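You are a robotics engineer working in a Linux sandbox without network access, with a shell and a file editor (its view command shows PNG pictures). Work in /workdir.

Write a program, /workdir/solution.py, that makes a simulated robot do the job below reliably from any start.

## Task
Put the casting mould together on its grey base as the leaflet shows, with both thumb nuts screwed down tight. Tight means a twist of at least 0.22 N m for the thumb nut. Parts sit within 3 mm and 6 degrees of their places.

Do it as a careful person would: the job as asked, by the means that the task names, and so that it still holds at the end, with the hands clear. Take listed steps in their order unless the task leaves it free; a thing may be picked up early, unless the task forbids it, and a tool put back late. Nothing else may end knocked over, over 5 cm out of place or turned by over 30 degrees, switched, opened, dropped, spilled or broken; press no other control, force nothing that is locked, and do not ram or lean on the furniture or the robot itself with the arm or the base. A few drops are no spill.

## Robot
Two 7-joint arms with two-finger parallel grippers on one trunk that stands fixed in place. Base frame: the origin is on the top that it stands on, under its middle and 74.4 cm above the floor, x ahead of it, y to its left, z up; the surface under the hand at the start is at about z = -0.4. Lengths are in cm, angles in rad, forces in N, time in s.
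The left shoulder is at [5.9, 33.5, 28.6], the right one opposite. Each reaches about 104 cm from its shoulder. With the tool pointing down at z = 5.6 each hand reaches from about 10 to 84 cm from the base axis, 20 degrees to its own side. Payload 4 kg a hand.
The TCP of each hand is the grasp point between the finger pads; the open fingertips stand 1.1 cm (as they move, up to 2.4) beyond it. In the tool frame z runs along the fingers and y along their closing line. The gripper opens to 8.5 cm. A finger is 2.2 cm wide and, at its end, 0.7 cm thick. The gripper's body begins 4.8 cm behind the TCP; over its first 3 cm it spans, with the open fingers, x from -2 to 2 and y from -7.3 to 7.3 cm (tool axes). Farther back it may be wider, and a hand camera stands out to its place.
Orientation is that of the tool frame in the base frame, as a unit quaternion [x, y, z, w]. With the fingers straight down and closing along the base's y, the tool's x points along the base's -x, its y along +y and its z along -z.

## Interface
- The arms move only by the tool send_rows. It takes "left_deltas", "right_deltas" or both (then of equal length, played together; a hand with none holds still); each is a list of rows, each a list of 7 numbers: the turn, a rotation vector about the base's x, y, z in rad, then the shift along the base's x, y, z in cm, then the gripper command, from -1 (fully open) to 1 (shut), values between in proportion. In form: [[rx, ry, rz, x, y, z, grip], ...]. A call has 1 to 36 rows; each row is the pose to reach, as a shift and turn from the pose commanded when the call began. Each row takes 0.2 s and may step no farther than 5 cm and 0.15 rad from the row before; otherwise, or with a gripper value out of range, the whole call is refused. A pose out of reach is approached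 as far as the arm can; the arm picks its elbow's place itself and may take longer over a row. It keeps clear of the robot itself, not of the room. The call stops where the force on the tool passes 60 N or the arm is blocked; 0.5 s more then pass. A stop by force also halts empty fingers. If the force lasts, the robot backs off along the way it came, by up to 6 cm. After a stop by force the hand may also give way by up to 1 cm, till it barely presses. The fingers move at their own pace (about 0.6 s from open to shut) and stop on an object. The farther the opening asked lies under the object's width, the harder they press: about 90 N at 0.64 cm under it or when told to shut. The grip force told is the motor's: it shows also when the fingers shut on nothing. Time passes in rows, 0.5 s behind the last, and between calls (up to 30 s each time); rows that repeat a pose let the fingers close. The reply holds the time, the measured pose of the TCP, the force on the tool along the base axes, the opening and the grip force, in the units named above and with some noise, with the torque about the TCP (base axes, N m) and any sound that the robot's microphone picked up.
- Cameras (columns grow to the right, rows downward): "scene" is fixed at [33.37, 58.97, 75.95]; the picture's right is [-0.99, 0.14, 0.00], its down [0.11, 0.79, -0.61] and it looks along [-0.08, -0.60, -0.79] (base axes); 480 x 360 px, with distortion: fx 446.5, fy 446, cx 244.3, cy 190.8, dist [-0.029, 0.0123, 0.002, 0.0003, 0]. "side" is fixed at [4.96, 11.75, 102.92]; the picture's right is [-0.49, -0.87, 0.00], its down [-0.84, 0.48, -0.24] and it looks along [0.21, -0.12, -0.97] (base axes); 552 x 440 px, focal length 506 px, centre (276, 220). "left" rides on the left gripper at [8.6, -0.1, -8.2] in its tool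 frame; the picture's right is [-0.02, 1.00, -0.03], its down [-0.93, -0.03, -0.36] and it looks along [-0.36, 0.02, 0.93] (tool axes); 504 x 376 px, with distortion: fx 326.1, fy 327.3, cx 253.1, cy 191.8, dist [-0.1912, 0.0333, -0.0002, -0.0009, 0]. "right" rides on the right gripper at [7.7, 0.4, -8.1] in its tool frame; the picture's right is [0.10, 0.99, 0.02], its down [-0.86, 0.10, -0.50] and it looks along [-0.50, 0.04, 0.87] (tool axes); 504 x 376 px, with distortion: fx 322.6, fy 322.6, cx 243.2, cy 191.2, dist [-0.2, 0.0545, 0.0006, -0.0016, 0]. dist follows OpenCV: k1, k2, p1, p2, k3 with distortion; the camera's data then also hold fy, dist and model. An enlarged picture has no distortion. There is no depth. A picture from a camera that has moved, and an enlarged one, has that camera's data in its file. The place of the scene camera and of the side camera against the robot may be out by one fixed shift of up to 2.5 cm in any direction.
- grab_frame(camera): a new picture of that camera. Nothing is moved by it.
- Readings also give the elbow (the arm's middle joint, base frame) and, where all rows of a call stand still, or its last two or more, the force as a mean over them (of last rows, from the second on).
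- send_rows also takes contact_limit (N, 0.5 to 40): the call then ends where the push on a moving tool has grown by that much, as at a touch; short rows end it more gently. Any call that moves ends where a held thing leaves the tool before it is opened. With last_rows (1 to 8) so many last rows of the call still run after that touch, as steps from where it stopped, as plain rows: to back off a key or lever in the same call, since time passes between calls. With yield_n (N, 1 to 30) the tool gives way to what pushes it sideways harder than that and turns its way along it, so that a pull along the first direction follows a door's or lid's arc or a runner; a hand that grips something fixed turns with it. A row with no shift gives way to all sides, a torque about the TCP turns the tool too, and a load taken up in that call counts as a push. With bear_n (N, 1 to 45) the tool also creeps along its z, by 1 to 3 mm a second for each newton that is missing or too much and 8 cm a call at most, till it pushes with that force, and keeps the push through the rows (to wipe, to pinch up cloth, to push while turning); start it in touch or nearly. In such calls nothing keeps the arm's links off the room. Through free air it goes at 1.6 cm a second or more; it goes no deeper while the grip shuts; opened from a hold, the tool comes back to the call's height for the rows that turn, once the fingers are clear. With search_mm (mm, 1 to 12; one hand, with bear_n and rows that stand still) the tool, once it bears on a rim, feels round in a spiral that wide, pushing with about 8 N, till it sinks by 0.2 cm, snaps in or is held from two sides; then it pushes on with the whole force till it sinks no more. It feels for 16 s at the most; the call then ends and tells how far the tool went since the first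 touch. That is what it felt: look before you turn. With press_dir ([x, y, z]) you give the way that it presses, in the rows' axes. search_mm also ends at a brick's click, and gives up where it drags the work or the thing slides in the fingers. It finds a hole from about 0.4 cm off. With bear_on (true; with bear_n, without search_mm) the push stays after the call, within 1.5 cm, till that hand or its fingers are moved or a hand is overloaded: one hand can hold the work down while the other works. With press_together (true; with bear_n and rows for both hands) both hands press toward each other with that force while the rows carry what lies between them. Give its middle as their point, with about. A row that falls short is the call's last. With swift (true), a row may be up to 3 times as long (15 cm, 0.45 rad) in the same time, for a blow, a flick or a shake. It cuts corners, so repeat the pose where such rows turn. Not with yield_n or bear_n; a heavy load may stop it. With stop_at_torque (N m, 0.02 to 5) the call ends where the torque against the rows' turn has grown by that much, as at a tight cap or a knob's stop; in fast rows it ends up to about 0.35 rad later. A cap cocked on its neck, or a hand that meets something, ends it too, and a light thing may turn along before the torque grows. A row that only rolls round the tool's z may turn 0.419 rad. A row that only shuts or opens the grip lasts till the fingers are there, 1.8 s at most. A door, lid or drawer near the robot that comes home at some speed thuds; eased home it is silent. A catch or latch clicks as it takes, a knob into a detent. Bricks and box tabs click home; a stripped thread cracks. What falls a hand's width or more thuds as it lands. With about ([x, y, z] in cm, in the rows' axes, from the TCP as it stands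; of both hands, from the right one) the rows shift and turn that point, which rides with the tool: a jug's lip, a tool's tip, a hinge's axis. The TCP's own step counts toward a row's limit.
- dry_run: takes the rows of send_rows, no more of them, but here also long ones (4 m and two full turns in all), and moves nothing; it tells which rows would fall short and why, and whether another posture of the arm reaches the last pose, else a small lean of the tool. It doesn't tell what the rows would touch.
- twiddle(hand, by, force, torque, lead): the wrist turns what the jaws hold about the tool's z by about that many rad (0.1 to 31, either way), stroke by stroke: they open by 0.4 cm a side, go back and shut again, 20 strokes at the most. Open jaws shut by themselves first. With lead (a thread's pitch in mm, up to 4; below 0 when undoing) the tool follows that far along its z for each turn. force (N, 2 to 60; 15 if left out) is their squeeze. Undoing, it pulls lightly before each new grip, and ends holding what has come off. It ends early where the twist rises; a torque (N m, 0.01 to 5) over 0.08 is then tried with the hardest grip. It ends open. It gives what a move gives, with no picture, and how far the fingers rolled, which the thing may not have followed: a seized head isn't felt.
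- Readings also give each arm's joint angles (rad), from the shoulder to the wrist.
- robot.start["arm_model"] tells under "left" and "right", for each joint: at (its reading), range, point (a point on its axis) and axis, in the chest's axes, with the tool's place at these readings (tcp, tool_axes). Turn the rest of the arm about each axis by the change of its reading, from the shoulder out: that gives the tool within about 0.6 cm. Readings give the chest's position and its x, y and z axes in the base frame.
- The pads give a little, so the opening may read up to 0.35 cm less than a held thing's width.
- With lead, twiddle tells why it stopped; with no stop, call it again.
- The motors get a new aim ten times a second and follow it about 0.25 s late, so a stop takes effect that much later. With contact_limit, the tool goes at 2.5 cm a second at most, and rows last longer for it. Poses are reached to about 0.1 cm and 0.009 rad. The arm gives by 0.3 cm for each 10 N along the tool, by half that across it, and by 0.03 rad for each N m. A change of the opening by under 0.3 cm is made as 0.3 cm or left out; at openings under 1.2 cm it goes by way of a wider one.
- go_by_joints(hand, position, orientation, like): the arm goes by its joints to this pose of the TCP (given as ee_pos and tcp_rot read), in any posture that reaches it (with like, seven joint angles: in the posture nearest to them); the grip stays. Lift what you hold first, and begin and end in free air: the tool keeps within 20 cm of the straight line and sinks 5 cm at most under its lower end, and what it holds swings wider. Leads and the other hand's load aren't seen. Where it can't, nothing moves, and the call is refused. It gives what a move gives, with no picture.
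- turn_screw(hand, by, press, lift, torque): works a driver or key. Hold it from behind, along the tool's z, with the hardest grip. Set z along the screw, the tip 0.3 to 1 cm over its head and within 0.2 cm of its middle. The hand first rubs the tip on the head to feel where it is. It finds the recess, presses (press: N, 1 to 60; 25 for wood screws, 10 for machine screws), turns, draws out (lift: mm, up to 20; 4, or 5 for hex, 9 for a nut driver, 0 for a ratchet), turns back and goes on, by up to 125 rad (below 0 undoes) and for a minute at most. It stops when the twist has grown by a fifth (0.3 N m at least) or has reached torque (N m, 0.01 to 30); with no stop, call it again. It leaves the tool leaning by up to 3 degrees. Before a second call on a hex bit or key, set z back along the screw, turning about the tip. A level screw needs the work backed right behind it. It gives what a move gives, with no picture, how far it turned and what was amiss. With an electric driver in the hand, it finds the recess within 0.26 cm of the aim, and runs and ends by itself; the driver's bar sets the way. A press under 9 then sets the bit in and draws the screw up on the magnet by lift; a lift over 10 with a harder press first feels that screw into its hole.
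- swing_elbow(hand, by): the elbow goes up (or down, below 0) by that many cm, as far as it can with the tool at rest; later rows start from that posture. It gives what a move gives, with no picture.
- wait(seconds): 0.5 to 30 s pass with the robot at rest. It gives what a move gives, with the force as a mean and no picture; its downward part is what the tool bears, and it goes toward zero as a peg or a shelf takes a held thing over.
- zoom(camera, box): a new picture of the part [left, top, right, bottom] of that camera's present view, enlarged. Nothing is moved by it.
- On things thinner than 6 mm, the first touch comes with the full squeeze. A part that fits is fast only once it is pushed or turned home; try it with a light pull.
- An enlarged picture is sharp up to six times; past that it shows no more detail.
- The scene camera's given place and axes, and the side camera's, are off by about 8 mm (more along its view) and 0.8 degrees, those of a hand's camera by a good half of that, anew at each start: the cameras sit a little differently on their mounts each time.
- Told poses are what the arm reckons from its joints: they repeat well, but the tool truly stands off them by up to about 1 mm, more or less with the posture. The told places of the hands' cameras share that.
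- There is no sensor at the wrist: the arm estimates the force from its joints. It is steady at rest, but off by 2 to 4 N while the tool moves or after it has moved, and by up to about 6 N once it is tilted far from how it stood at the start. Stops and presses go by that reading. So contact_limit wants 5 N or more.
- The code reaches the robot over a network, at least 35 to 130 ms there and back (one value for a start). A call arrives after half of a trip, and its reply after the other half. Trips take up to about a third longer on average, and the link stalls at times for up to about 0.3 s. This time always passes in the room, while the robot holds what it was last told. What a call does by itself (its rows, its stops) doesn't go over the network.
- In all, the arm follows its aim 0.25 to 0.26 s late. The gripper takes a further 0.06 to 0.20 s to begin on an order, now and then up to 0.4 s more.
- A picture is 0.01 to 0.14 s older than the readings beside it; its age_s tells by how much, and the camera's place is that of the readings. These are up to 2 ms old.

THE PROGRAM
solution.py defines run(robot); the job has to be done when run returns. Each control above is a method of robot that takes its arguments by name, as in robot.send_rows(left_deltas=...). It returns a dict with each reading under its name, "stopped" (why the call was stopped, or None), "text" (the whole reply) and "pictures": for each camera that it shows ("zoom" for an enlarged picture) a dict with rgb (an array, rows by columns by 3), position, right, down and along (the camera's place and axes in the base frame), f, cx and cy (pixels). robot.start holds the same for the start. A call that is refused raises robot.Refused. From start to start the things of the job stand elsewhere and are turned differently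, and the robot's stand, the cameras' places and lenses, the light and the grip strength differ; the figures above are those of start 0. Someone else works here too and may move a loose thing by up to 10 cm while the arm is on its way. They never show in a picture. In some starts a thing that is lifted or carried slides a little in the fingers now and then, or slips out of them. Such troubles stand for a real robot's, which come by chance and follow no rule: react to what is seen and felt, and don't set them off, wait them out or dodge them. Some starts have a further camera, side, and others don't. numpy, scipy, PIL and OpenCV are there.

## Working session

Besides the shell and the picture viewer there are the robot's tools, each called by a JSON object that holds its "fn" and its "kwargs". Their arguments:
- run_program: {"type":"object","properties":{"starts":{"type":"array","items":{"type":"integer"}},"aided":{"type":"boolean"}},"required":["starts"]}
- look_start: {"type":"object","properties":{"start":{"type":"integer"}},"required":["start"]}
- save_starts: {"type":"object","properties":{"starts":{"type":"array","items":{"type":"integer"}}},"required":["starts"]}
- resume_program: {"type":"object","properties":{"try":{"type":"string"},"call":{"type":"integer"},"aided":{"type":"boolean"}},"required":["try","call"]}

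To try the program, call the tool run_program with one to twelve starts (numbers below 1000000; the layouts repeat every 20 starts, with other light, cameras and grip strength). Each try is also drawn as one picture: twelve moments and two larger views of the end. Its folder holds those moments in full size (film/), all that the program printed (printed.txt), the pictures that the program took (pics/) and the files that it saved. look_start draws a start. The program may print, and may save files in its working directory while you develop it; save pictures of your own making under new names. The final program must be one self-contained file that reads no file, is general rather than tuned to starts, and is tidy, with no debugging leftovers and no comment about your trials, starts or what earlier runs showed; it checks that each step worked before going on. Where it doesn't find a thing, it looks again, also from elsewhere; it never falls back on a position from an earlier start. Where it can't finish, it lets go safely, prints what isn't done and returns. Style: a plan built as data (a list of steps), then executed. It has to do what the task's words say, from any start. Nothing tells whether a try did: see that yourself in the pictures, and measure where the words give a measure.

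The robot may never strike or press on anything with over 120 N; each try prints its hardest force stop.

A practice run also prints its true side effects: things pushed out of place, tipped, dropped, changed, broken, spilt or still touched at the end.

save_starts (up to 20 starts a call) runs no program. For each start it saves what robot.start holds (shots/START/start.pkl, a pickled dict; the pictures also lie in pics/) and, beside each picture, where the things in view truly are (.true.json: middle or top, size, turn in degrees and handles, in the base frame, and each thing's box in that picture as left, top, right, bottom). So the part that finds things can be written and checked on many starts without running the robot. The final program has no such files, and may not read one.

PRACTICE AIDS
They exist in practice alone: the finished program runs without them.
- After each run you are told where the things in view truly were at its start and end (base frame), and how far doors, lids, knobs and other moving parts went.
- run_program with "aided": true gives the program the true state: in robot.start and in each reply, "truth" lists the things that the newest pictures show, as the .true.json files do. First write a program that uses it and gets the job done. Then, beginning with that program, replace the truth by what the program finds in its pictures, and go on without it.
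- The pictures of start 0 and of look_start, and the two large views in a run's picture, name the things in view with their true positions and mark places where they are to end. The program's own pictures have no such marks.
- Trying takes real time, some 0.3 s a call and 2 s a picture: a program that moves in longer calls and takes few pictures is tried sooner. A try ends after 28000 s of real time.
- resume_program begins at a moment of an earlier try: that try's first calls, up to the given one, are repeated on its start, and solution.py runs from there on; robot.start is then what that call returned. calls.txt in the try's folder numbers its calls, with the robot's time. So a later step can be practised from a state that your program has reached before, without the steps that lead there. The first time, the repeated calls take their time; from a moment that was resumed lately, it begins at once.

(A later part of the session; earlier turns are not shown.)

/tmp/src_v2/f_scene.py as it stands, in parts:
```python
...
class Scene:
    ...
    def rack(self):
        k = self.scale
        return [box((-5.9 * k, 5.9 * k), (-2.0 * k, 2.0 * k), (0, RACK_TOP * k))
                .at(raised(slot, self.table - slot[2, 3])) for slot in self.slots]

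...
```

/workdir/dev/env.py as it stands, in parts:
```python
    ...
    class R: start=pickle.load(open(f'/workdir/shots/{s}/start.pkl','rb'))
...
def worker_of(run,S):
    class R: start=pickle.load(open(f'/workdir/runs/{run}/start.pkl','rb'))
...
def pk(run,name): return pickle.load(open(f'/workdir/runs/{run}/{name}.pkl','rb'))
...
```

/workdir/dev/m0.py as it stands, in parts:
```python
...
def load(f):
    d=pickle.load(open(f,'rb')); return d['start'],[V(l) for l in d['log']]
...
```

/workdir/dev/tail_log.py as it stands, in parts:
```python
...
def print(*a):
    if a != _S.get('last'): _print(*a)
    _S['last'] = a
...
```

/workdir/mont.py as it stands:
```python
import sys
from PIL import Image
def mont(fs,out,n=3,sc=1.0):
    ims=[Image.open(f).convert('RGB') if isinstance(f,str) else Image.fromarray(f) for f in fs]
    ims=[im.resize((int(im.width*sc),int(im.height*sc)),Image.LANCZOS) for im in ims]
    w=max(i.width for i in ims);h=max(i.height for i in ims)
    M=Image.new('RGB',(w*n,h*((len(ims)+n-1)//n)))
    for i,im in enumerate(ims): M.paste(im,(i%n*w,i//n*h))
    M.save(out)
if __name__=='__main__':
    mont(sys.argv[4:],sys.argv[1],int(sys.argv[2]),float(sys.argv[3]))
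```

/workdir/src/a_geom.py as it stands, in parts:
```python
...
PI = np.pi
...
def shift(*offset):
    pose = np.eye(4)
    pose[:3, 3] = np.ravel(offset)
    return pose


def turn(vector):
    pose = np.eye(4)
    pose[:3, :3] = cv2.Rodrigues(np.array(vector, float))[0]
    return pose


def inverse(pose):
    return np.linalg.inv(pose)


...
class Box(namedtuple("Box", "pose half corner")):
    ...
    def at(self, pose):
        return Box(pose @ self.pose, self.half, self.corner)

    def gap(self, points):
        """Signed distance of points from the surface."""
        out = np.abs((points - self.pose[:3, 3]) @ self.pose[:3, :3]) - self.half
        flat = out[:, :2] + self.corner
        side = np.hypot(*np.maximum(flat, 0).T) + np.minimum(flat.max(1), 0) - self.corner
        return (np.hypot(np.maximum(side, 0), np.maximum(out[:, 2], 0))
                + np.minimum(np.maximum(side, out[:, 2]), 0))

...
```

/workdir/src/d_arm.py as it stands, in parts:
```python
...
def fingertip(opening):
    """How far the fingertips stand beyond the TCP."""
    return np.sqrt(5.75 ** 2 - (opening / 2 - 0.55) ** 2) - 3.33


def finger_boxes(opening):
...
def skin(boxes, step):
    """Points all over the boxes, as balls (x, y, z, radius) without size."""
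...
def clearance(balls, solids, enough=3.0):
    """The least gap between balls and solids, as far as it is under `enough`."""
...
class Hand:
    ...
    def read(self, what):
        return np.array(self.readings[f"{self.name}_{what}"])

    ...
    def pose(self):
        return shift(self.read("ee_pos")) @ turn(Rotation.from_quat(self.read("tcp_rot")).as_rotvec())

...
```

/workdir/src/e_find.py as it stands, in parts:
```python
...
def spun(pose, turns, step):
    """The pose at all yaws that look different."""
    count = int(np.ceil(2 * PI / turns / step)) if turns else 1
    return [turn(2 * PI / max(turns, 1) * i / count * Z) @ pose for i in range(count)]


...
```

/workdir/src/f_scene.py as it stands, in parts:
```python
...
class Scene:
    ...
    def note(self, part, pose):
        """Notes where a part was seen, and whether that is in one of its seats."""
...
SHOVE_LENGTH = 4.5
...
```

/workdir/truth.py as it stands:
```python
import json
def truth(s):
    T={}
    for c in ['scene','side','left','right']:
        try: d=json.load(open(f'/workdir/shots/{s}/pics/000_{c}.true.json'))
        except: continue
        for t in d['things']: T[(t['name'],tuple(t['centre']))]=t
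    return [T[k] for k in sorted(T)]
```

```bash
cd /workdir && cat src/e_find.py; cat dev/t.py dev/env.py dev/mock.py dev/tail_drop.py
```

```text
# ---------------------------------------------------------------- calibration

def calibrate(sightings, scale):
    """The base's pose, the kit's scale and each camera's correction.

    A sighting is (hand, told camera pose, base pose in that camera for the given scale).
    """
    def unpack(x):
        return (shift(x[:3]) @ turn(x[3] * Z), x[4],
                {name: moved(np.eye(4), x[5 + 6 * i:11 + 6 * i]) for i, name in enumerate(HANDS)})

    def misses(x):
        base, size, corrections = unpack(x)
        errors = [x[5:] / np.repeat([0.6, 0.01, 0.6, 0.01, 0.04], 3)]
        for name, told, seen in sightings:
            arm_error = shift(BOTH[HANDS.index(name)] * x[17:])
            errors.append(difference(base, arm_error @ told @ corrections[name] @ scaled(seen, size / scale))
                          / (0.035, 0.035, 0.02, 0.003, 0.003, 0.0015))
        return np.concatenate(errors)

    first = sightings[0][1] @ sightings[0][2]
    guess = np.r_[first[:3, 3], yaw_of(first), scale, np.zeros(15)]
    return unpack(least_squares(misses, guess, loss="soft_l1", x_scale="jac").x)


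# ---------------------------------------------------------------- finding things

WORKSPACE = np.array([(-18.0, -58.0), (64.0, 66.0)])
LEAFLET = 43.0


class FlatView:
    """Pictures taken from one place, laid onto an area of a plane."""

    def __init__(self, pictures, plane, cell, area):
        self.cell = cell
        xs, ys = (np.arange(low, high, cell) for low, high in np.transpose(area))
        self.points = apply(plane, np.dstack([*np.meshgrid(xs, ys), np.zeros((len(ys), len(xs)))]))
        self.rgb = np.zeros(self.points.shape, np.float32)
        self.seen = np.zeros(self.points.shape[:2], bool)
        for picture in pictures:
            pixels = picture.project(self.points)
            inside = picture.contains(pixels, 1)
            softness = 0.35 * cell * picture.focal[0] / apply(inverse(plane), picture.eye)[2]
            self.rgb[inside] = lookup(cv2.GaussianBlur(picture.rgb, (0, 0), softness), pixels)[inside]
            self.seen |= inside
        inner = cv2.erode(self.seen.astype(np.uint8), np.ones((3, 3)))
        self.field = cv2.GaussianBlur(edge_field(self.rgb, 4.0) * inner[..., None], (0, 0), 0.8)

    def matches(self, shape, poses, level, colour=None, least=0.22):
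        """(score, pose) of the places where the shape's edges at that level show, best first."""
        half = int(shape.reach / self.cell) + 2
        span = np.arange(-half, half + 1) * self.cell
        grid = np.dstack([*np.meshgrid(span, span), np.full((len(span),) * 2, level - 0.05)])
        tinted = None if colour is None else colour.mask(self.rgb).astype(np.float32)
        best, which = np.zeros(self.seen.shape, np.float32), np.zeros(self.seen.shape, int)
        for index, pose in enumerate(poses):
            points, tangents, _ = shape.contour(pose, 1e4 * Z)
            on_top = np.abs(points[:, 2] - level) < 0.5
            cells = np.round(points[on_top, :2] / self.cell).astype(int) + half
            stencil = np.zeros((len(span), len(span), 2), np.float32)
            np.add.at(stencil, (cells[:, 1], cells[:, 0]), -doubled(tangents[on_top]) / len(cells))
            score = sum(cv2.filter2D(self.field[..., i], -1, stencil[..., i], borderType=0) for i in (0, 1))
            if colour is not None:
                face = np.min([b.gap(grid.reshape(-1, 3)) for b in shape.solids(pose)], 0) < 0
                face = (face / max(face.sum(), 1)).reshape(grid.shape[:2]).astype(np.float32)
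                score *= np.minimum(1.5 * cv2.filter2D(tinted, -1, face, borderType=0), 1)
            which[score > best] = index
            best = np.maximum(best, score)
        apart = np.ones((2 * int(1.5 / self.cell) + 1,) * 2)
        peaks = np.argwhere((best == cv2.dilate(best, apart)) & (best > least))
        found = [(best[row, col], shift(*self.points[row, col, :2], 0) @ poses[which[row, col]])
                 for row, col in peaks]
        return sorted(found, key=lambda match: -match[0])


def area_around(point, reach):
    return np.clip([point[:2] - reach, point[:2] + reach], *WORKSPACE)


def spun(pose, turns, step):
    """The pose at all yaws that look different."""
    count = int(np.ceil(2 * PI / turns / step)) if turns else 1
    return [turn(2 * PI / max(turns, 1) * i / count * Z) @ pose for i in range(count)]


def twins(kind):
    """The turns that leave a part looking the same."""
    spins = [turn(2 * PI * i / (kind.turns or 16) * Z) for i in range(kind.turns or 16)]
    return spins + [FLIP @ spin for spin in spins if kind.reversible]


def alike(kind, one, other, shift_by, turn_by):
    """Whether two poses of a part differ by less than so much."""
    if distance(one, other) > shift_by:
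        return False
    if not kind.turns:
        return one[:3, 2] @ other[:3, 2] > np.cos(turn_by)
    return any(angle(one @ twin, other) < turn_by for twin in twins(kind))


def standing_matches(kind, shape, pictures, height, area):
    """(score, pose) of the places where a part may stand upright with its middle at that height."""
    level, radius = height + shape.half[2], np.linalg.norm(shape.half[:2])
    cell = np.clip(radius / 30, 0.12, 0.3)
    view = FlatView(pictures, shift(level * Z), cell, area)
    return view.matches(shape, spun(shift(height * Z), kind.turns, 2 * cell / radius), level, kind.colour)


class Backdrop:
    """A picture of a place where a part is sought; the edges of known things count for little in it."""

    def __init__(self, picture, place, scene, part):
        self.picture, self.place, self.shape, self.solids = picture, place, part.shape, scene.solids([part])
        self.cell = float(np.clip(part.shape.reach / 22, 0.19, 0.42))
        zoom = float(picture.focal[0] / np.linalg.norm(picture.eye - place))
        heed = self.heed(scene)
        lines = sharp_lines(picture.rgb)
        self.edges, self.tinted = spread(lines, max(1.2, 0.04 * zoom)), part.kind.colour.mask(picture.rgb) * np.ceil(heed)
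        self.points, self.votes = np.zeros((0, 3)), np.zeros(0)  # known edges, and whether they seem covered
        bare = np.ones(heed.shape, np.uint8)
        for thing in scene.known([part]):
            others = scene.solids([part, thing])
            pose = fit(thing.shape, thing.pose, [picture], (0.3, 0.3, 0.05, 0, 0, 0.01), others).pose
            for trace in traces_of(thing.shape, pose, [picture], others, pose):
                lengths = trace.lengths()
                ends = np.stack([trace.pixels + 0.6 * i * lengths[:, None] * trace.along for i in BOTH], 1)
                cv2.polylines(bare, np.round(ends).astype(np.int32), False, 0)
                self.points = np.r_[self.points, trace.points]
                self.votes = np.r_[self.votes, np.where(trace.on(self.edges) > 0.3, -1, 0.3) * lengths * trace.weights]
        self.fresh = heed * np.clip(cv2.distanceTransform(bare, cv2.DIST_L2, 3) - 1 - 0.07 * zoom, 0.25, 1)
        self.field = spread(lines * self.fresh[..., None], self.cell * zoom)

    def heed(self, scene):
        """A weight for each pixel: none on the robot and the room, and little on the mat's border."""
        picture = self.picture
        grid = np.dstack(np.meshgrid(*(np.arange(2, length, 4) for length in picture.size)))
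        ground = picture.ground(grid.reshape(-1, 2), scene.table)
        x, y, _ = apply(inverse(scene.mat), ground).T
        weights = np.where(np.abs([x, *(y - edge for edge in scene.edges)]).min(0) < 0.6, 0.4, 1)
        for solid in scene.stand + scene.room + picture.fingers:
            weights *= ~solid.hides(ground, picture.eye, 0.5)
        weights *= picture.contains(grid).ravel()
        return cv2.resize(np.float32(weights).reshape(grid.shape[:2]), picture.size)

    def promising(self):
        """Whether the part's colour shows by fresh edges."""
        return (self.tinted * (np.linalg.norm(self.field, axis=2) > 0.5)).sum() > 150

    def layers(self, plane, size):
        """The fresh edges and the part's colour, laid onto a plane."""
        pixels = self.picture.project(apply(plane, self.cell * np.indices((size, size, 1)).T[0]))
        return [*lookup(self.field, pixels).transpose(2, 0, 1), 0.3 * lookup(self.tinted, pixels)]

    def tint(self, pose):
        """The share of the part that shows in its colour."""
        points = skin(self.shape.solids(pose), 0.5)[:, :3]
        points = points[self.picture.shows(points, self.solids)]
        return lookup(self.tinted, self.picture.project(points)[None]).mean() if len(points) else 0.0

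    def verdict(self, pose):
        """How much the picture speaks for the part at that pose (about -1 to 1), and how much of it shows."""
        for trace in traces_of(self.shape, pose, [self.picture], self.solids, pose):
            lengths, fresh = trace.lengths() * trace.weights, lookup(self.fresh, trace.pixels[None])[0]
            covered = np.any([b.hides(self.points, self.picture.eye, -0.15) for b in self.shape.solids(pose)], 0)
            votes = lengths @ np.where(trace.on(self.edges) > 0.2, fresh, -0.6) + self.votes @ covered
            return votes / lengths.sum() + min(self.tint(pose) - 0.5, 0), trace.share
        return 0.0, 0.0


def tumbled_matches(kind, backdrop, count, size=128):
    """Rough poses, in any attitude, at which a part may lie: the best ones, and their mirror images."""
    shape, cell, camera = backdrop.shape, backdrop.cell, backdrop.picture.pose
    planes = [swung(camera, backdrop.place) @ shift(depth * Z - (X + Y) * cell * size / 2) for depth in (6, 2, -2, -6)]
    spectra, found = rfft2(np.float32([backdrop.layers(plane, size) for plane in planes])), []
    rolls, surface = spun(np.eye(4), 1, 2 * cell / shape.reach), skin(shape.boxes, 2 * cell)[:, :3]
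    attitudes = [turn((PI - lean) * X) @ spin for lean in np.arange(0, 1.6, PI / 14)
                 for spin in spun(np.eye(4), kind.turns, 0.24 / max(np.sin(lean), 0.01))]
    for attitude in (attitude for attitude in attitudes if abs(attitude[2, 1]) >= 0.25 * kind.plate):
        points, tangents, weights = shape.contour(attitude, -1e4 * Z)
        stencils = np.zeros((len(rolls), size, size, 3), np.float32)
        for roll, stencil in zip(rolls, stencils):
            x, y, _ = np.round(apply(roll, points) / cell).astype(int).T
            wanted = -doubled(apply(roll, tangents)) * weights[:, None]
            np.add.at(stencil[..., :2], (y, x), wanted / np.linalg.norm(wanted, axis=1).sum())
            x, y, _ = np.round(apply(roll @ attitude, surface) / cell).astype(int).T
            np.add.at(stencil[..., 2], (y, x), 1 / len(x))
        products = np.einsum("rijc,pcij->rpij", rfft2(stencils, axes=(1, 2)).conj(), spectra)
        for roll, scores in zip(rolls, irfft2(products)):
            index, y, x = np.unravel_index(scores.argmax(), scores.shape)
            found.append((scores.max(), apply(planes[index], cell * np.array([x, y, 0])), roll @ attitude))
    return [swung(camera, middle) @ np.diag((1, 1, i, 1)) @ attitude @ np.diag((1, i, 1, 1))
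            for _, middle, attitude in sorted(found, key=lambda match: -match[0])[:count] for i in BOTH]


def spot_base(stops, height):
    """The base's rough pose and scale, from groups of pictures with a place each."""
    found = []
    for pictures in stops:
        view = FlatView(pictures, shift(height * Z), 0.25, area_around(pictures[0].eye, 36))
        for scale in np.arange(1.0, 1.5, 0.05):
            shape = Shape(*base_model(), scale)
            found += [(*match, scale, shape, pictures)
                      for match in view.matches(shape, spun(shift(height * Z), 2, 0.08), height)[:1]]
    fits = [(fit(shape, pose, pictures, (0.6, 0.6, 1.2, 0, 0, 0.06)), scale)
            for _, pose, scale, shape, pictures in sorted(found, key=lambda match: -match[0])[:3]]
    return max(fits, key=lambda pair: pair[0].support, default=(Fit(None), 1))


def grey_of(base, scale, picture):
    """The colour that the base's grey top has in a picture."""
    points = apply(base, np.c_[circle(6.1 * scale), np.zeros(48)])
    return np.median(lookup(picture.rgb, picture.project(points[picture.shows(points)])[None])[0], 0)


def spot_mat(stops, table):
    """The mat's frame (on its far edge), its extent along that edge, and the leaflet's place."""
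    views = [FlatView(pictures, shift(table * Z), 0.5, WORKSPACE) for pictures in stops]
    points = views[0].points
    clear = [view.seen & ~np.any([f.hides(points.reshape(-1, 3), pictures[0].eye, 0.3)
                                  for f in pictures[0].fingers], 0).reshape(view.seen.shape)
             for view, pictures in zip(views, stops)]
    votes = sum(MAT.mask(view.rgb) & seen for view, seen in zip(views, clear))
    mask = cv2.morphologyEx((votes > 0.4 * sum(clear)).astype(np.uint8), cv2.MORPH_OPEN, np.ones((3, 3)))
    _, labels = cv2.connectedComponents(mask)
    mat = points[labels == 1 + np.bincount(labels.ravel(), minlength=2)[1:].argmax()]
    if len(mat) < 4000:
        raise Setback("the mat was not found")
    hull = cv2.convexHull(mat[:, :2].astype(np.float32))[:, 0]
    frames = [turn(yaw * Z) for yaw in np.arange(-0.5, 0.5, 0.005)]
    frame = min(frames, key=lambda f: np.ptp(hull @ f[:2, :2], axis=0).prod())
    (_, right), (far, left) = np.percentile(apply(inverse(frame), mat)[:, :2], (0.2, 99.8), axis=0)
    frame = frame @ shift(far, 0, table)

    x, y, _ = np.concatenate([apply(inverse(frame), points[seen]) for seen in clear]).T
    red, _, blue = np.concatenate([view.rgb[seen] for view, seen in zip(views, clear)]).T
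    paleness, beyond = blue / (red + 1), (x > 0.7) & (x < 13) & (y > right) & (y < left)
    paper = np.sign(paleness - np.mean(np.percentile(paleness[beyond], (25, 85)))) * beyond
    middle, foot = max(itertools.product(np.arange(right, left), np.arange(1, 9, 0.5)),
                       key=lambda place: paper[(abs(y - place[0]) < LEAFLET / 2) & (x > place[1])].sum())
    return frame, (right, left), (foot, middle)
exec(open('/workdir/dev/env.py').read())
run='021_start8'; D=pk(run,'leads_382'); w=worker_of(run,D['state']); sc=w.scene; part=sc.parts[D['part']]
T=pickle.load(open('/tmp/tp.pkl','rb'))[(run,(31.4,31.6,3.2))]; sc.note(part,T)
def show(n,f):
    t=time.time(); r=f(); print(n,'%.1fs'%(time.time()-t),r and (round(r.cost,2),r.hand.name,*((r.start[:3,3],r.way,r.start[2,2]) if n=='shove' else (r.width,r.grip[:3,3],r.grip[:3,2])))); return r
places=[sc.base.pose@s for s in sc.open_seats(WALL)]
for it in range(2):
    print(apply(inverse(sc.rack.pose),part.pose[:3,3]))
    show('grasp',lambda:w.pilot.grasp([part],places,6)); show('salv',lambda:w.pilot.salvage([part])); s=show('shove',lambda:w.pilot.shove(part)); part.pose=shift(s.way*4.5)@part.pose
run='021_start11'
for f in sorted(glob.glob(f'/workdir/runs/{run}/confirm_*.pkl')):
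    D=pickle.load(open(f,'rb'))
    if D['result'] is not None and D['state']['parts'][D['part']][0]=='thumb nut': break
w=worker_of(run,D['state']); sc=w.scene; part=sc.parts[D['part']]; sc.note(part,D['result']); print([p.pose[:3,3] for p in sc.all_of(NUT)],part.pose[:3,2])
for it in range(2): show('salv',lambda:w.pilot.salvage([part])); s=show('shove',lambda:w.pilot.shove(part)); part.pose=shift(s.way*4.5)@part.pose
import os
os.environ['OMP_NUM_THREADS']=os.environ['OPENBLAS_NUM_THREADS']='1'
import sys,glob,pickle,time; sys.path.insert(0,'/workdir')
for _f in sorted(glob.glob('/workdir/src/*.py')): exec(compile(open(_f).read(),_f,'exec'))
from truth import truth
from mont import mont
np.set_printoptions(suppress=True,linewidth=160,precision=3)
def overlay(shape,pose,p,others=(),im=None):
    t=Trace(shape,pose,p,others,pose)
    if im is None: im=cv2.resize(p.rgb.clip(0,255).astype(np.uint8),None,fx=2,fy=2,interpolation=cv2.INTER_CUBIC)
    for u,w in zip(t.pixels,t.weights): cv2.circle(im,tuple(((u*2+.5)*16).astype(int)),24,(255,0,0) if w==1 else (255,255,0),-1,cv2.LINE_AA,4)
    return im
def wire(im,p,b,col=(255,0,0),k=2):
    o=rectangle(b.half[0],b.half[1],b.corner); o=np.r_[o,o[:1]]
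    L=[apply(b.pose,np.c_[o,np.full(len(o),z)]) for z in (-b.half[2],b.half[2])]
    segs=[(l[i],l[i+1]) for l in L for i in range(len(o)-1)]+[(L[0][i],L[1][i]) for i in range(0,len(o),1 if not b.corner else 3)]
    for a,c in segs:
        P=np.linspace(a,c,12); P=P[((P-p.eye)@p.pose[:3,2])>2]
        if len(P)>1: cv2.polylines(im,[np.clip(p.project(P)*k+.5*(k-1),-9999,9999).astype(np.int32)],False,col,1,cv2.LINE_AA)
    return im
def load7(s):
    CAL=pickle.load(open('/workdir/dev/cal2.pkl','rb'))
    D=pickle.load(open(f'/workdir/runs/007_start{s}/data.pkl','rb')); B,k,C,W=CAL[s]
    class R: start=pickle.load(open(f'/workdir/shots/{s}/start.pkl','rb'))
    H={h:Hand(R,h,R.start) for h in HANDS}
    def mk(d,h):
        H[h].correction,H[h].balance=C[h],90/W[h]; p=Picture(d,H[h]); H[h].correct(p); p.fingers=[b.at(H[h].tool_in(p)) for b in finger_boxes(8.5)]; return p
    return B,k,H,[[mk(d,h) for d in L] for h,tag,L in D if tag=='survey'],R.start
from PIL import Image
def pic_of(run,f):
    p=Picture.__new__(Picture); p.raw=np.array(Image.open(sorted(glob.glob(f'/workdir/runs/{run}/pics/*_zoom.png'),key=lambda n:int(n.split('/')[-1].split('_')[0]))[f['z']]).convert('RGB')); p.rgb=(p.raw*f['balance']).astype(np.float32)
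    p.pose,p.told,p.focal,p.centre,p.lens,p.size=f['cam'],f['told'],f['focal'],f['centre'],np.zeros(5),np.array(p.raw.shape[1::-1]); p.fingers=[Box(*b) for b in f['fingers']]; return p
import json
def zoom_files(run): return sorted(glob.glob(f'/workdir/runs/{run}/pics/*_zoom.png'),key=lambda n:int(n.split('/')[-1].split('_')[0]))
def worker_of(run,S):
    class R: start=pickle.load(open(f'/workdir/runs/{run}/start.pkl','rb'))
    w=Worker(R); sc=w.scene; sc.table,sc.scale=S['table'],S['scale']; sc.furnish(*S['mat'])
    if 'slots' in S: a,b=max(itertools.combinations(S['slots'],2),key=lambda p:distance(*p)); x,y=difference(a,b)[:2]; S['rack']=shift(a[0,3]+x/2,a[1,3]+y/2,sc.table)@turn(np.arctan2(-x,y)*Z)
    sc.rack=Part(None,Shape(*rack_model(),sc.scale),S['rack'])
    sc.base=Part(None,Shape(*base_model(),sc.scale),S['base'],None,S['lost']); sc.shapes={kind:Shape(*kind.model(),sc.scale) for kind in KINDS}; K={k.name:k for k in KINDS}
    sc.parts=[Part(K[n],sc.shapes[K[n]],*rest) for n,*rest in S['parts']]
    for h,d in zip(w.hands,S['hands']):
        h.__dict__.update(d); h.load=sc.parts[d['load']-1] if d['load'] else None; h.readings.update(S['readings']); h.aim=h.pose
    return w
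def snaps(run): return sorted(int(f.split('_')[-1][:-4]) for f in glob.glob(f'/workdir/runs/{run}/snap_*.pkl'))
def pk(run,name): return pickle.load(open(f'/workdir/runs/{run}/{name}.pkl','rb'))
def zoom_pic(run,z,hand):
    f=zoom_files(run)[z]; d=json.load(open(f[:-3]+'json')); d['rgb']=np.array(Image.open(f).convert('RGB'))
    p=Picture(d,hand); hand.correct(p); p.fingers=[b.at(hand.tool_in(p)) for b in finger_boxes(8.5)]; return p
def stray_truth(D):
    name=D['state']['parts'][D['part']][0]; known=[p[1][:3,3] for p in D['state']['parts'] if p[0]==name and not p[3]]
    return [t for t in D.get('truth') or [] if t['name']==name and all(np.linalg.norm(k-t['centre'])>0.8 for k in known)]
def lead_cases(runs='021_*'):
    for f in sorted(glob.glob(f'/workdir/runs/{runs}/leads_*.pkl'),key=lambda f:(f.split('/')[-2],int(f.split('_')[-1][:-4]))):
        yield f.split('/')[-2],int(f.split('_')[-1][:-4]),pickle.load(open(f,'rb'))
"""Smoke test: runs the built solution.py on a kinematic stand-in with stubbed vision."""
import os,sys,pickle,time,shutil
os.environ['OMP_NUM_THREADS']=os.environ['OPENBLAS_NUM_THREADS']='1'
sys.path.insert(0,'/workdir'); from truth import truth
import numpy as np
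from scipy.spatial.transform import Rotation as Ro
def main(s):
    d=f'/tmp/mock{s}'; shutil.rmtree(d,ignore_errors=True); os.makedirs(d); os.chdir(d)
    G={'__name__':'sol'}; sys.modules['sol']=type(sys)('sol'); exec(compile(open('/workdir/solution.py').read(),'solution.py','exec'),G); g=type('g',(),G)
    class Robot:
        class Refused(Exception): pass
        def __init__(o):
            o.start=pickle.load(open(f'/workdir/shots/{s}/start.pkl','rb')); o.r={k:v for k,v in o.start.items() if k.startswith(('left','right'))}; o.t=0
            o.H={h:G['Hand'](o,h,o.r) for h in G['HANDS']}
        def put(o,h,P,like):
            q,c=o.H[h].chain.postures(P); i=np.abs(q-like).max(1).argmin()
            o.r.update({h+'_ee_pos':P[:3,3].copy(),h+'_tcp_rot':Ro.from_matrix(P[:3,:3]).as_quat(),h+'_joint angles':like if np.abs(q[i]-like).max()<.03 else q[i]})
        def rep(o,stopped=None,text=''): return dict(o.r,stopped=stopped,text=text,t=o.t)
        def go_by_joints(o,hand,position,orientation,like):
            o.t+=max(2,np.abs(o.H[hand].joints-like).max()/.6); o.put(hand,G['shift'](position)@G['turn'](Ro.from_quat(orientation).as_rotvec()),np.array(like)); return o.rep()
        def send_rows(o,left_deltas=None,right_deltas=None,**k):
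            h='left' if left_deltas else 'right'; R=np.array(left_deltas or right_deltas); D=np.diff(np.r_[np.zeros((1,7)),R],axis=0); o.t+=.6+.2*len(R)
            assert len(R)<=36 and np.linalg.norm(D[:,3:6],axis=1).max()<=5 and np.linalg.norm(D[:,:3],axis=1).max()<=.42,R
            P=G['moved'](o.H[h].pose,np.r_[R[-1,3:6],R[-1,:3]]); w=(1-R[-1,6])/2*8.5; old=o.r[h+'_width']; stop=None
            hand=[x for x in W[0].hands if x.name==h][0]
            if 'contact_limit' in k and hand.load and R[-1,5]<0: P[2,3]+=.3; stop='touch'
            if not hand.load or w>old: o.r[h+'_width']=max(w,WID[0]) if w<old and old<8 else w
            o.put(h,P,o.H[h].joints); return o.rep(stop)
        def zoom(o,camera,box):
            C=o.H[camera].pose@o.H[camera].told_mount
            return dict(pictures=dict(zoom=dict(rgb=np.zeros((376,504,3),np.uint8),position=C[:3,3],right=C[:3,0],down=C[:3,1],along=C[:3,2],f=330,cx=252,cy=188)),text='',stopped=None)
        def twiddle(o,hand,by,torque,**k):
            o.r[hand+'_width']=4.1; o.t+=by*4
            for n in W[0].scene.all_of(G['NUT']):
                if n.seat is not None and G['distance'](n.pose,o.H[hand].pose)<4: n.pose=G['raised'](n.pose,-min(by*.019,W[0].scene.gap_under(n)))
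            return dict(o.rep('the twist at the wrist rose to the torque asked for' if torque>.1 else None),**{'fingers rolled':by})
        def wait(o,**k): return o.rep()
    W=[];WID=[0]
    def survey(e):
        sc=e.scene; T=truth(s); b=[t for t in T if t['name']=='mould base'][0]; sh,tu,Z=G['shift'],G['turn'],G['Z']
        k=sc.scale=b['size'][0]/18.52; sc.table=b['foot_top_z'][0]
        sc.base=G['Part'](None,G['Shape'](*G['base_model'](),k),sh(*b['centre'][:2],sc.table+1.8*k)@tu(np.radians(b['yaw'])*Z))
        sc.shapes={K:G['Shape'](*K.model(),k) for K in G['KINDS']}
        f=f'/workdir/dev/layouts/{s%20}.pkl'; L=pickle.load(open(f,'rb')) if os.path.exists(f) else None
        T=T+[dict(name='thumb nut',centre=c,yaw=0) for c in (L['nuts'] if L else [(10,10),(30,-38)])]
        for K in G['KINDS']:
            for t in T:
                if t['name']==K.name:
                    P=sh(*t['centre'][:2],sc.table+sc.shapes[K].half[2]+K.plate*G['RACK_FLOOR']*k)@tu(np.radians(t['yaw'])*Z); sc.parts.append(G['Part'](K,sc.shapes[K],P))
        PL=[p.pose for p in sc.parts if p.kind.plate]; sc.rack=G['Part'](None,G['Shape'](*G['rack_model'](),k),sh(*np.mean(PL,0)[:2,3],sc.table)@tu(G['yaw_of'](PL[0])*Z))
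        if L: sc.furnish(*L['mat'])
        else: sc.furnish(sh(max(p.pose[0,3] for p in sc.parts if p.pose[1,3]>-5)+3,0,sc.table),(min(-41,min(p.pose[1,3] for p in sc.parts)-3),max(p.pose[1,3] for p in sc.parts if p.kind.plate)+6),(3,15))
        if os.environ.get('TWEAK'): exec(os.environ['TWEAK'],G,dict(sc=sc))
    G['Eyes'].survey=survey
    wi=G['Worker'].__init__
    def wi2(o,*a): wi(o,*a); W.append(o)
    G['Worker'].__init__=wi2
    pk=G['Worker'].take
    def pk2(o,gr,*a): WID[0]=gr.width; return pk(o,gr,*a)
    G['Worker'].take=pk2
    G['roughly']=lambda shape,pose,*a,**k:pose
    G['closely']=lambda shape,pose,*a,**k:G['Fit'](pose,.9,.9)
    G['_overlay']=lambda *a:None
    t=time.time(); r=Robot(); G['run'](r)
    L=open('log.txt').read().split('\n') if os.path.exists('log.txt') else []
    print(s,'robot %.0fs cpu %.0fs'%(r.t,time.time()-t),'seated',len(W[0].scene.built())-1,' '.join((lambda w:w[2][0]+'NONE' if 'none' in w else w[2][0].strip('G')+w[w.index('cost')-1][0]+w[w.index('tilt')+1].replace('-0','0')+':'+w[w.index('cost')+1][:3])(l.split()) for l in L if 'GRASP' in l or 'SALV' in l or 'MEET' in l),flush=True)
for s in sys.argv[1:]: main(int(s))


# fault injection: let go of a share of the carried parts on the way
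DROP = dict(p=0.5, most=1); _swing = Hand.swing; _dropped = {}
def _swing2(self, goal, joints):
    if 'rng' not in _S: _S['rng'] = np.random.default_rng(int(abs(self.told_mount[0, 3]) * 1e6) + DROP.get('seed', 0))
    rng, part = _S['rng'], self.load
    if part and self.pose[2, 2] < -0.6 and _dropped.get(part.kind.name, 0) < DROP['most'] and rng.random() < DROP.get(part.kind.name, DROP['p']):
        _dropped[part.kind.name] = _dropped.get(part.kind.name, 0) + 1
        t = rng.choice([0.03, rng.random(), 0.97], p=[.2, .7, .1]); q = self.joints + t * (joints - self.joints); P = self.chain.tools(q[None])[0]; _swing(self, P, q)
        v = difference(P, goal); v = np.r_[unit(v[:3]) * min(np.linalg.norm(v[:3]) / 4, rng.uniform(0.3, 3)), 0, 0, 0]
        log('DROP', part.kind.name, f2(part.pose[:3, 3], 1)); self.load = None; self.asked = self.width + 0.4
        self.send(np.outer([.5, 1.5, 2.5, 3.5], v)); self.grip(0); self.load = part; self.send(np.zeros((1, 6)))
    _swing(self, goal, joints)
Hand.swing = _swing2
TRIES = 5
```

```bash
cd /workdir && cat dev/tail_log.py && cat > dev/t2.py <<'EOF'
exec(open('/workdir/dev/env.py').read())
run='021_start8'; D=pk(run,'leads_382'); w=worker_of(run,D['state']); sc=w.scene; part=sc.parts[D['part']]
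T=pickle.load(open('/tmp/tp.pkl','rb'))[(run,(31.4,31.6,3.2))]; sc.note(part,T)
print('scale',sc.scale,'table',sc.table); R=inverse(sc.rack.pose)
print(R@T); print([(p.kind.name,(R@p.pose)[:3,3]) for p in sc.parts if p.kind.plate])
self=w.pilot
balls, floor, options = skin(part.solids(), 0.6), self.scene.table + 0.15, []
solids = [solid for solid in self.scene.solids([part]) if clearance(balls, [solid], 9) < 9]
points, tips = balls[:, :3], skin([b.at(shift(-fingertip(0) * Z)) for b in finger_boxes(0)[:4]], 0.8)
axis = part.pose[:3, np.argmax(part.shape.half - 20 * np.abs(part.pose[2, :3]))]
print(len(solids),axis)
def gaps(offset):
    return np.min([np.full(len(points), 3)] + [solid.gap(points + offset) for solid in solids], 0)
for heading in spun(turn(np.arctan2(axis[1], axis[0]) * Z), 1, PI / 8):
    way = heading[:3, 0]
    steps = np.outer(np.linspace(0, SHOVE_LENGTH + 0.7, 13), way)
    before, *passing, after = map(gaps, steps)
    print(R[:3,:3]@way, np.mean((before > 0.4) & (np.min(passing, 0) < 0)), np.mean(after-before))
EOF
python3 dev/t2.py
```

```text
# ======== DEV ONLY
import pickle, traceback, sys, os, time
np.set_printoptions(suppress=True, linewidth=200, precision=3)
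_S = dict(n=0, t=0.0, k=0, W=None, keep=[])
def log(*a): open('log.txt', 'a').write('%d %.0f ' % (_S['n'], _S['t']) + ' '.join(map(str, a)) + '\n')
def f2(v, d=2): return ','.join(('%.' + str(d) + 'f') % x for x in np.ravel(v))
_call = Hand.call
def _logged(self, control, **a):
    _S['n'] += 1
    try: r = _call(self, control, **a)
    except Exception as e:
        log('RAISED', control, f2(self.pose[:3, 3]), 'w %.2f' % self.opening); raise
    _S['t'] = r.get('t', _S['t']); _S['stopped'] = r['stopped']
    if control == 'zoom' and 'truth' in r: _S['truths'] = _S.get('truths', [])[-2:] + [r['truth']]
    if control == 'zoom': _S['z'] = _S.get('z', -1) + 1; return r
    o = {k: v for k, v in a.items() if k not in ('hand', 'position', 'orientation', 'like') and 'deltas' not in k}
    rows = a.get(self.name + '_deltas')
    extra = [l for l in r['text'].split('\n') if not l.startswith(('left_', 'right_', 't:', 'chest')) and l.strip()]
    log(' ', self.name[0].upper(), control[:5], ('%dx %s' % (len(rows), f2(rows[-1][3:6]))) if rows else '', o or '', '->', f2(self.pose[:3, 3]),
        'F', f2(self.read('contact_force'), 0), 'w %.2f g %.0f' % (self.opening, self.read('grasp_force')),
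        ('q ' + f2(self.joints) + ' dq %.2f' % np.abs(self.joints - a['like']).max()) if 'like' in a else '', 'T ' + f2(self.read('ft_torque')) if o else '', ' | '.join(extra)[:700])
    return r
Hand.call = _logged
def _overlay(shape, pose, p, others, text, pre='o'):
    t = Trace(shape, pose, p, others, pose); im = np.ascontiguousarray(p.raw.copy())
    for u, w in zip(t.pixels, t.weights): cv2.circle(im, tuple((u * 16).astype(int)), 14, (255, 0, 0) if w == 1 else (0, 255, 0), -1, cv2.LINE_AA, 4)
    cv2.putText(im, text, (4, 18), 0, .6, (255, 255, 0), 2)
    _S['k'] += 1; cv2.imwrite(pre + '%04d_%03d.jpg' % (_S['n'], _S['k']), im[..., ::-1], [1, 85])
_pinit = Picture.__init__
def _pinit2(self, *a, **k): _pinit(self, *a, **k); self.z = _S.get('z', -1)
Picture.__init__ = _pinit2
_winit = Worker.__init__
RESUME = None
def _winit2(self, robot):
    _S['W'] = self
    if RESUME:
        class R: start = pickle.load(open('/workdir/runs/%s/start.pkl' % RESUME[0], 'rb'))
        _winit(self, R); _restore(self, pickle.load(open('/workdir/runs/%s/snap_%d.pkl' % RESUME, 'rb'))); _S['n'] = RESUME[1]; self.eyes.survey = lambda: None
        for h in self.hands: h.robot = robot
    else: R = robot; _winit(self, robot)
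    pickle.dump(dict(R.start), open('start.pkl', 'wb'))
Worker.__init__ = _winit2
_fit = fit
def fit(shape, pose, pictures, slack, others=(), pivot=None):
    f = _fit(shape, pose, pictures, slack, others, pivot); fr = sys._getframe(1)
    if fr.f_code.co_name == 'refit': fr = fr.f_back
    fn = fr.f_code.co_name
    if fn in ('spot', 'spot_base', '<listcomp>', 'calibrate', 'tumble', 'snap', '__init__', '<genexpr>'): return f
    sc = _S['W'].scene; name = next((k.name for k, s in sc.shapes.items() if s is shape), 'M').split()[-1]
    d = difference(pose, f.pose); R = pivot[:3, :3] if fn == 'check_held' and pivot is not None else np.eye(3) if name == 'M' else pose[:3, :3]
    log('fit', fn.replace('mould_pictures', pictures[0].hand.name[0]), name, '%.2f/%.2f' % (f.support, f.share), 'd', f2(d[:3] @ R * 100, 0), f2(d[3:] @ R * 1000, 0))
    for p in pictures: _overlay(shape, f.pose, p, others, '%d %s %.2f' % (_S['n'], name, f.support))
    _S['keep'].append(dict(n=_S['n'], name=next((k.name for k, s in sc.shapes.items() if s is shape), 'M'), fn=fn, prior=pose, pose=f.pose, slack=slack, pivot=pivot, others=[tuple(b) for b in others], scale=sc.scale, support=f.support,
        pics=[dict(z=p.z, cam=p.pose, told=p.told, focal=p.focal, centre=p.centre, fingers=[tuple(b) for b in p.fingers], balance=p.hand.balance, tool=p.hand.tool_in(p)) for p in pictures]))
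    return f
_sink = Hand.sink
def _sink2(self, goal, *a, **k):
    r = _sink(self, goal, *a, **k); log('SINK', f2(difference(goal, self.pose)[:3] * 100, 0), 'stop' if _S['stopped'] else '', 'F', f2(self.read('contact_force'), 0)); return r
Hand.sink = _sink2
def _gs(g): return 'none' if not g else '%s cost %.2f (%.2f) tilt %.0f w %.1f from %s' % (g.hand.name, g.cost, g.access.cost, np.degrees(np.arccos(np.clip(-g.grip[2, 2], -1, 1))), g.width, f2(g.access.place[:3, 3], 1))
def _wrap(cls, name, text):
    old = getattr(cls, name)
    def new(self, *a, **k):
        t = time.process_time(); r = old(self, *a, **k); log(text(self, r, *a), 'cpu %.1f' % (time.process_time() - t)); return r
    setattr(cls, name, new)
def _ps(P): return 'none' if P is None else f2(P[:3, 3]) + ' up ' + f2(P[2, :3])
_wrap(Pilot, 'grasp', lambda s, g, parts, *a: 'GRASP %s %s' % (parts[0].kind.name, _gs(g)))
_wrap(Pilot, 'salvage', lambda s, g, parts, *a: 'SALVAGE %s %s' % (parts[0].kind.name, _gs(g)))
_wrap(Pilot, 'put', lambda s, r, *a: 'PUT ' + ('%.2f %s' % (r.cost, f2(r.place[:3, 3], 1)) if r else 'none'))
_wrap(Pilot, 'meeting', lambda s, r, *a: 'MEET ' + ('%.2f %s' % (r.cost, _gs(r.take)) if r else 'none'))
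_wrap(Pilot, 'shove', lambda s, r, *a: 'SHOVE ' + ('%.2f %s %s way %s' % (r.cost, r.hand.name, f2(r.start[:3, 3], 1), f2(r.way[:2])) if r else 'none'))
_wrap(Eyes, 'confirm', lambda s, r, *a: 'CONFIRM %s' % _ps(r))
_wrap(Eyes, 'find_mould', lambda s, r: 'MOULD %s %s yaw %.2f' % (not s.scene.base.astray, f2(s.scene.base.pose[:2, 3]), yaw_of(s.scene.base.pose)))
_wrap(Eyes, 'spot_rack', lambda s, r, *a: 'RACK off %s' % f2(s.scene.rack.pose[:2, 3] - np.mean([p.pose[:2, 3] for p in s.scene.parts if p.kind.plate], 0)))
_wrap(Worker, 'put_aside', lambda *a: 'ASIDE')
_wrap(Eyes, 'check_nut', lambda s, r, *a: 'NUTGAP %.3f' % r)
def _pd(p): return dict(z=p.z, cam=p.pose, told=p.told, focal=p.focal, centre=p.centre, fingers=[tuple(b) for b in p.fingers], balance=p.hand.balance, tool=p.hand.tool_in(p))
_leads = Eyes.leads
def _leads2(self, part, backdrops, guesses):
    t = time.process_time(); r = _leads(self, part, backdrops, guesses)
    if not backdrops: return r
    pickle.dump(dict(state=_state(), part=self.scene.parts.index(part), place=backdrops[0].place, pics=[_pd(b.picture) for b in backdrops], guesses=guesses, result=[tuple(l) for l in r], truth=sum(_S.get('truths', []), [])), open('views_%d.pkl' % _S['n'], 'wb'))
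    log('LEADS', part.kind.name, f2(backdrops[0].place[:2], 0) + ':', *(('%.2f' % r[0].merit, f2(r[0].pose[:3, 3], 0)) if r else ()), 'cpu %.1f' % (time.process_time() - t))
    if r and guesses:
        for b in backdrops: _overlay(part.shape, r[0].pose, b.picture, b.solids, '%d confirm %.2f' % (_S['n'], r[0].merit), 'c')
    return r
Eyes.leads = _leads2
def _state():
    w = _S['W']; sc = w.scene
    return dict(hands=[dict(correction=h.correction, balance=h.balance, hold=h.hold, width=h.width, asked=h.asked, load=h.load and sc.parts.index(h.load) + 1) for h in w.hands], readings={k: v for k, v in w.hands[0].readings.items() if k.startswith(HANDS)},
        table=sc.table, scale=sc.scale, base=sc.base.pose, lost=sc.base.astray, mat=_S.get('mat'), rack=sc.rack.pose, parts=[(p.kind.name, p.pose, p.seat, p.astray) for p in sc.parts])
def _restore(w, S):
    sc = w.scene; sc.table, sc.scale = S['table'], S['scale']; sc.furnish(*S['mat'])
    if 'slots' in S: a,b=max(itertools.combinations(S['slots'],2),key=lambda p:distance(*p)); x,y=difference(a,b)[:2]; S['rack']=shift(a[0,3]+x/2,a[1,3]+y/2,sc.table)@turn(np.arctan2(-x,y)*Z)
    sc.rack = Part(None, Shape(*rack_model(), sc.scale), S['rack'])
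    sc.base = Part(None, Shape(*base_model(), sc.scale), S['base'], None, S['lost']); sc.shapes = {kind: Shape(*kind.model(), sc.scale) for kind in KINDS}; K = {k.name: k for k in KINDS}
    sc.parts = [Part(K[n], sc.shapes[K[n]], *rest) for n, *rest in S['parts']]
    for h, d in zip(w.hands, S['hands']):
        h.__dict__.update(d); h.load = sc.parts[d['load'] - 1] if d['load'] else None; h.readings.update(S['readings']); h.aim = h.pose
_stock = Worker.take_stock
def _stock2(self, kind):
    pickle.dump(_state(), open('snap_%d.pkl' % _S['n'], 'wb')); _stock(self, kind)
Worker.take_stock = _stock2
_route = Pilot.route
def _route2(self, *a):
    t = time.process_time(); r = _route(self, *a)
    if r: log('ROUTE', len(r), 'cpu %.1f' % (time.process_time() - t))
    return r
Pilot.route = _route2
_spot = Eyes.spot
def _spot2(self, kind, stops, *a, **k):
    t = time.process_time(); r = _spot(self, kind, stops, *a, **k)
    log('SPOT', kind.name, [f2(p.pose[:3, 3], 1) for p in self.scene.loose(kind)], 'k %.4f table %.2f cpu %.1f' % (self.scene.scale, self.scene.table, time.process_time() - t)); return r
Eyes.spot = _spot2
_furnish = Scene.furnish
def _furnish2(self, *a): _furnish(self, *a); _S['mat'] = a
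Scene.furnish = _furnish2
_survey = Eyes.survey
def _survey2(self):
    _survey(self); pickle.dump(dict(mat=_S['mat'], nuts=[p.pose[:2, 3] for p in self.scene.loose(NUT)]), open('layout.pkl', 'wb'))
Eyes.survey = _survey2
_sinit = Setback.__init__
def _sinit2(self, *a): _sinit(self, *a); log('SETBACK', *a)
Setback.__init__ = _sinit2
_print = print
def print(*a):
    if a != _S.get('last'): _print(*a)
    _S['last'] = a
_run = run
def run(robot):
    try: _run(robot)
    except Exception: log(traceback.format_exc()); print('EXC', traceback.format_exc()[-120:])
    pickle.dump(_S['keep'], open('fits.pkl', 'wb')); log('END cpu %.0f' % time.process_time())
scale 1.3415880581143647 table -0.6712096747302252
[[-1.    -0.001 -0.001 -1.206]
 [ 0.002 -0.69  -0.724 -0.288]
 [ 0.    -0.724  0.69   3.851]
 [ 0.     0.     0.     1.   ]]
[('mould wall', array([-1.206, -0.288,  3.851])), ('mould wall', array([-0.026, -1.904,  3.529])), ('mould wall', array([-0.009, -5.842,  3.494])), ('mould wall', array([-0.016,  1.977,  3.543])), ('blue divider', array([0.023, 5.834, 3.51 ])), ('yellow divider', array([0.   , 9.724, 3.487]))]
31 [-0.083  0.997  0.   ]
[-1.     0.002  0.   ] 0.16237113402061856 -0.3234705753832355
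[-0.925 -0.381  0.   ] 0.40463917525773196 -0.38599762099297913
[-0.708 -0.706  0.   ] 0.5283505154639175 -0.06125900907368097
[-0.384 -0.923  0.   ] 0.5025773195876289 -0.04339491922541757
[-0.002 -1.     0.   ] 0.5347938144329897 -0.16689584479347036
[ 0.381 -0.925  0.   ] 0.5902061855670103 -0.15862338685472163
[ 0.706 -0.708  0.   ] 0.5682989690721649 0.14123831030650075
[ 0.923 -0.384  0.   ] 0.3556701030927835 0.15172682896504552
[ 1.    -0.002  0.   ] 0.005154639175257732 0.2969980915530785
[0.925 0.381 0.   ] 0.23840206185567012 0.1434197046136845
[0.708 0.706 0.   ] 0.5554123711340206 0.0668951308927955
[0.384 0.923 0.   ] 0.5979381443298969 -0.029935120124269812
[0.002 1.    0.   ] 0.5360824742268041 -0.05782690354526577
[-0.381  0.925  0.   ] 0.5219072164948454 -0.05795173533834895
[-0.706  0.708  0.   ] 0.5399484536082474 -0.31171124019545093
[-0.923  0.384  0.   ] 0.33118556701030927 -0.4710186935845516
```

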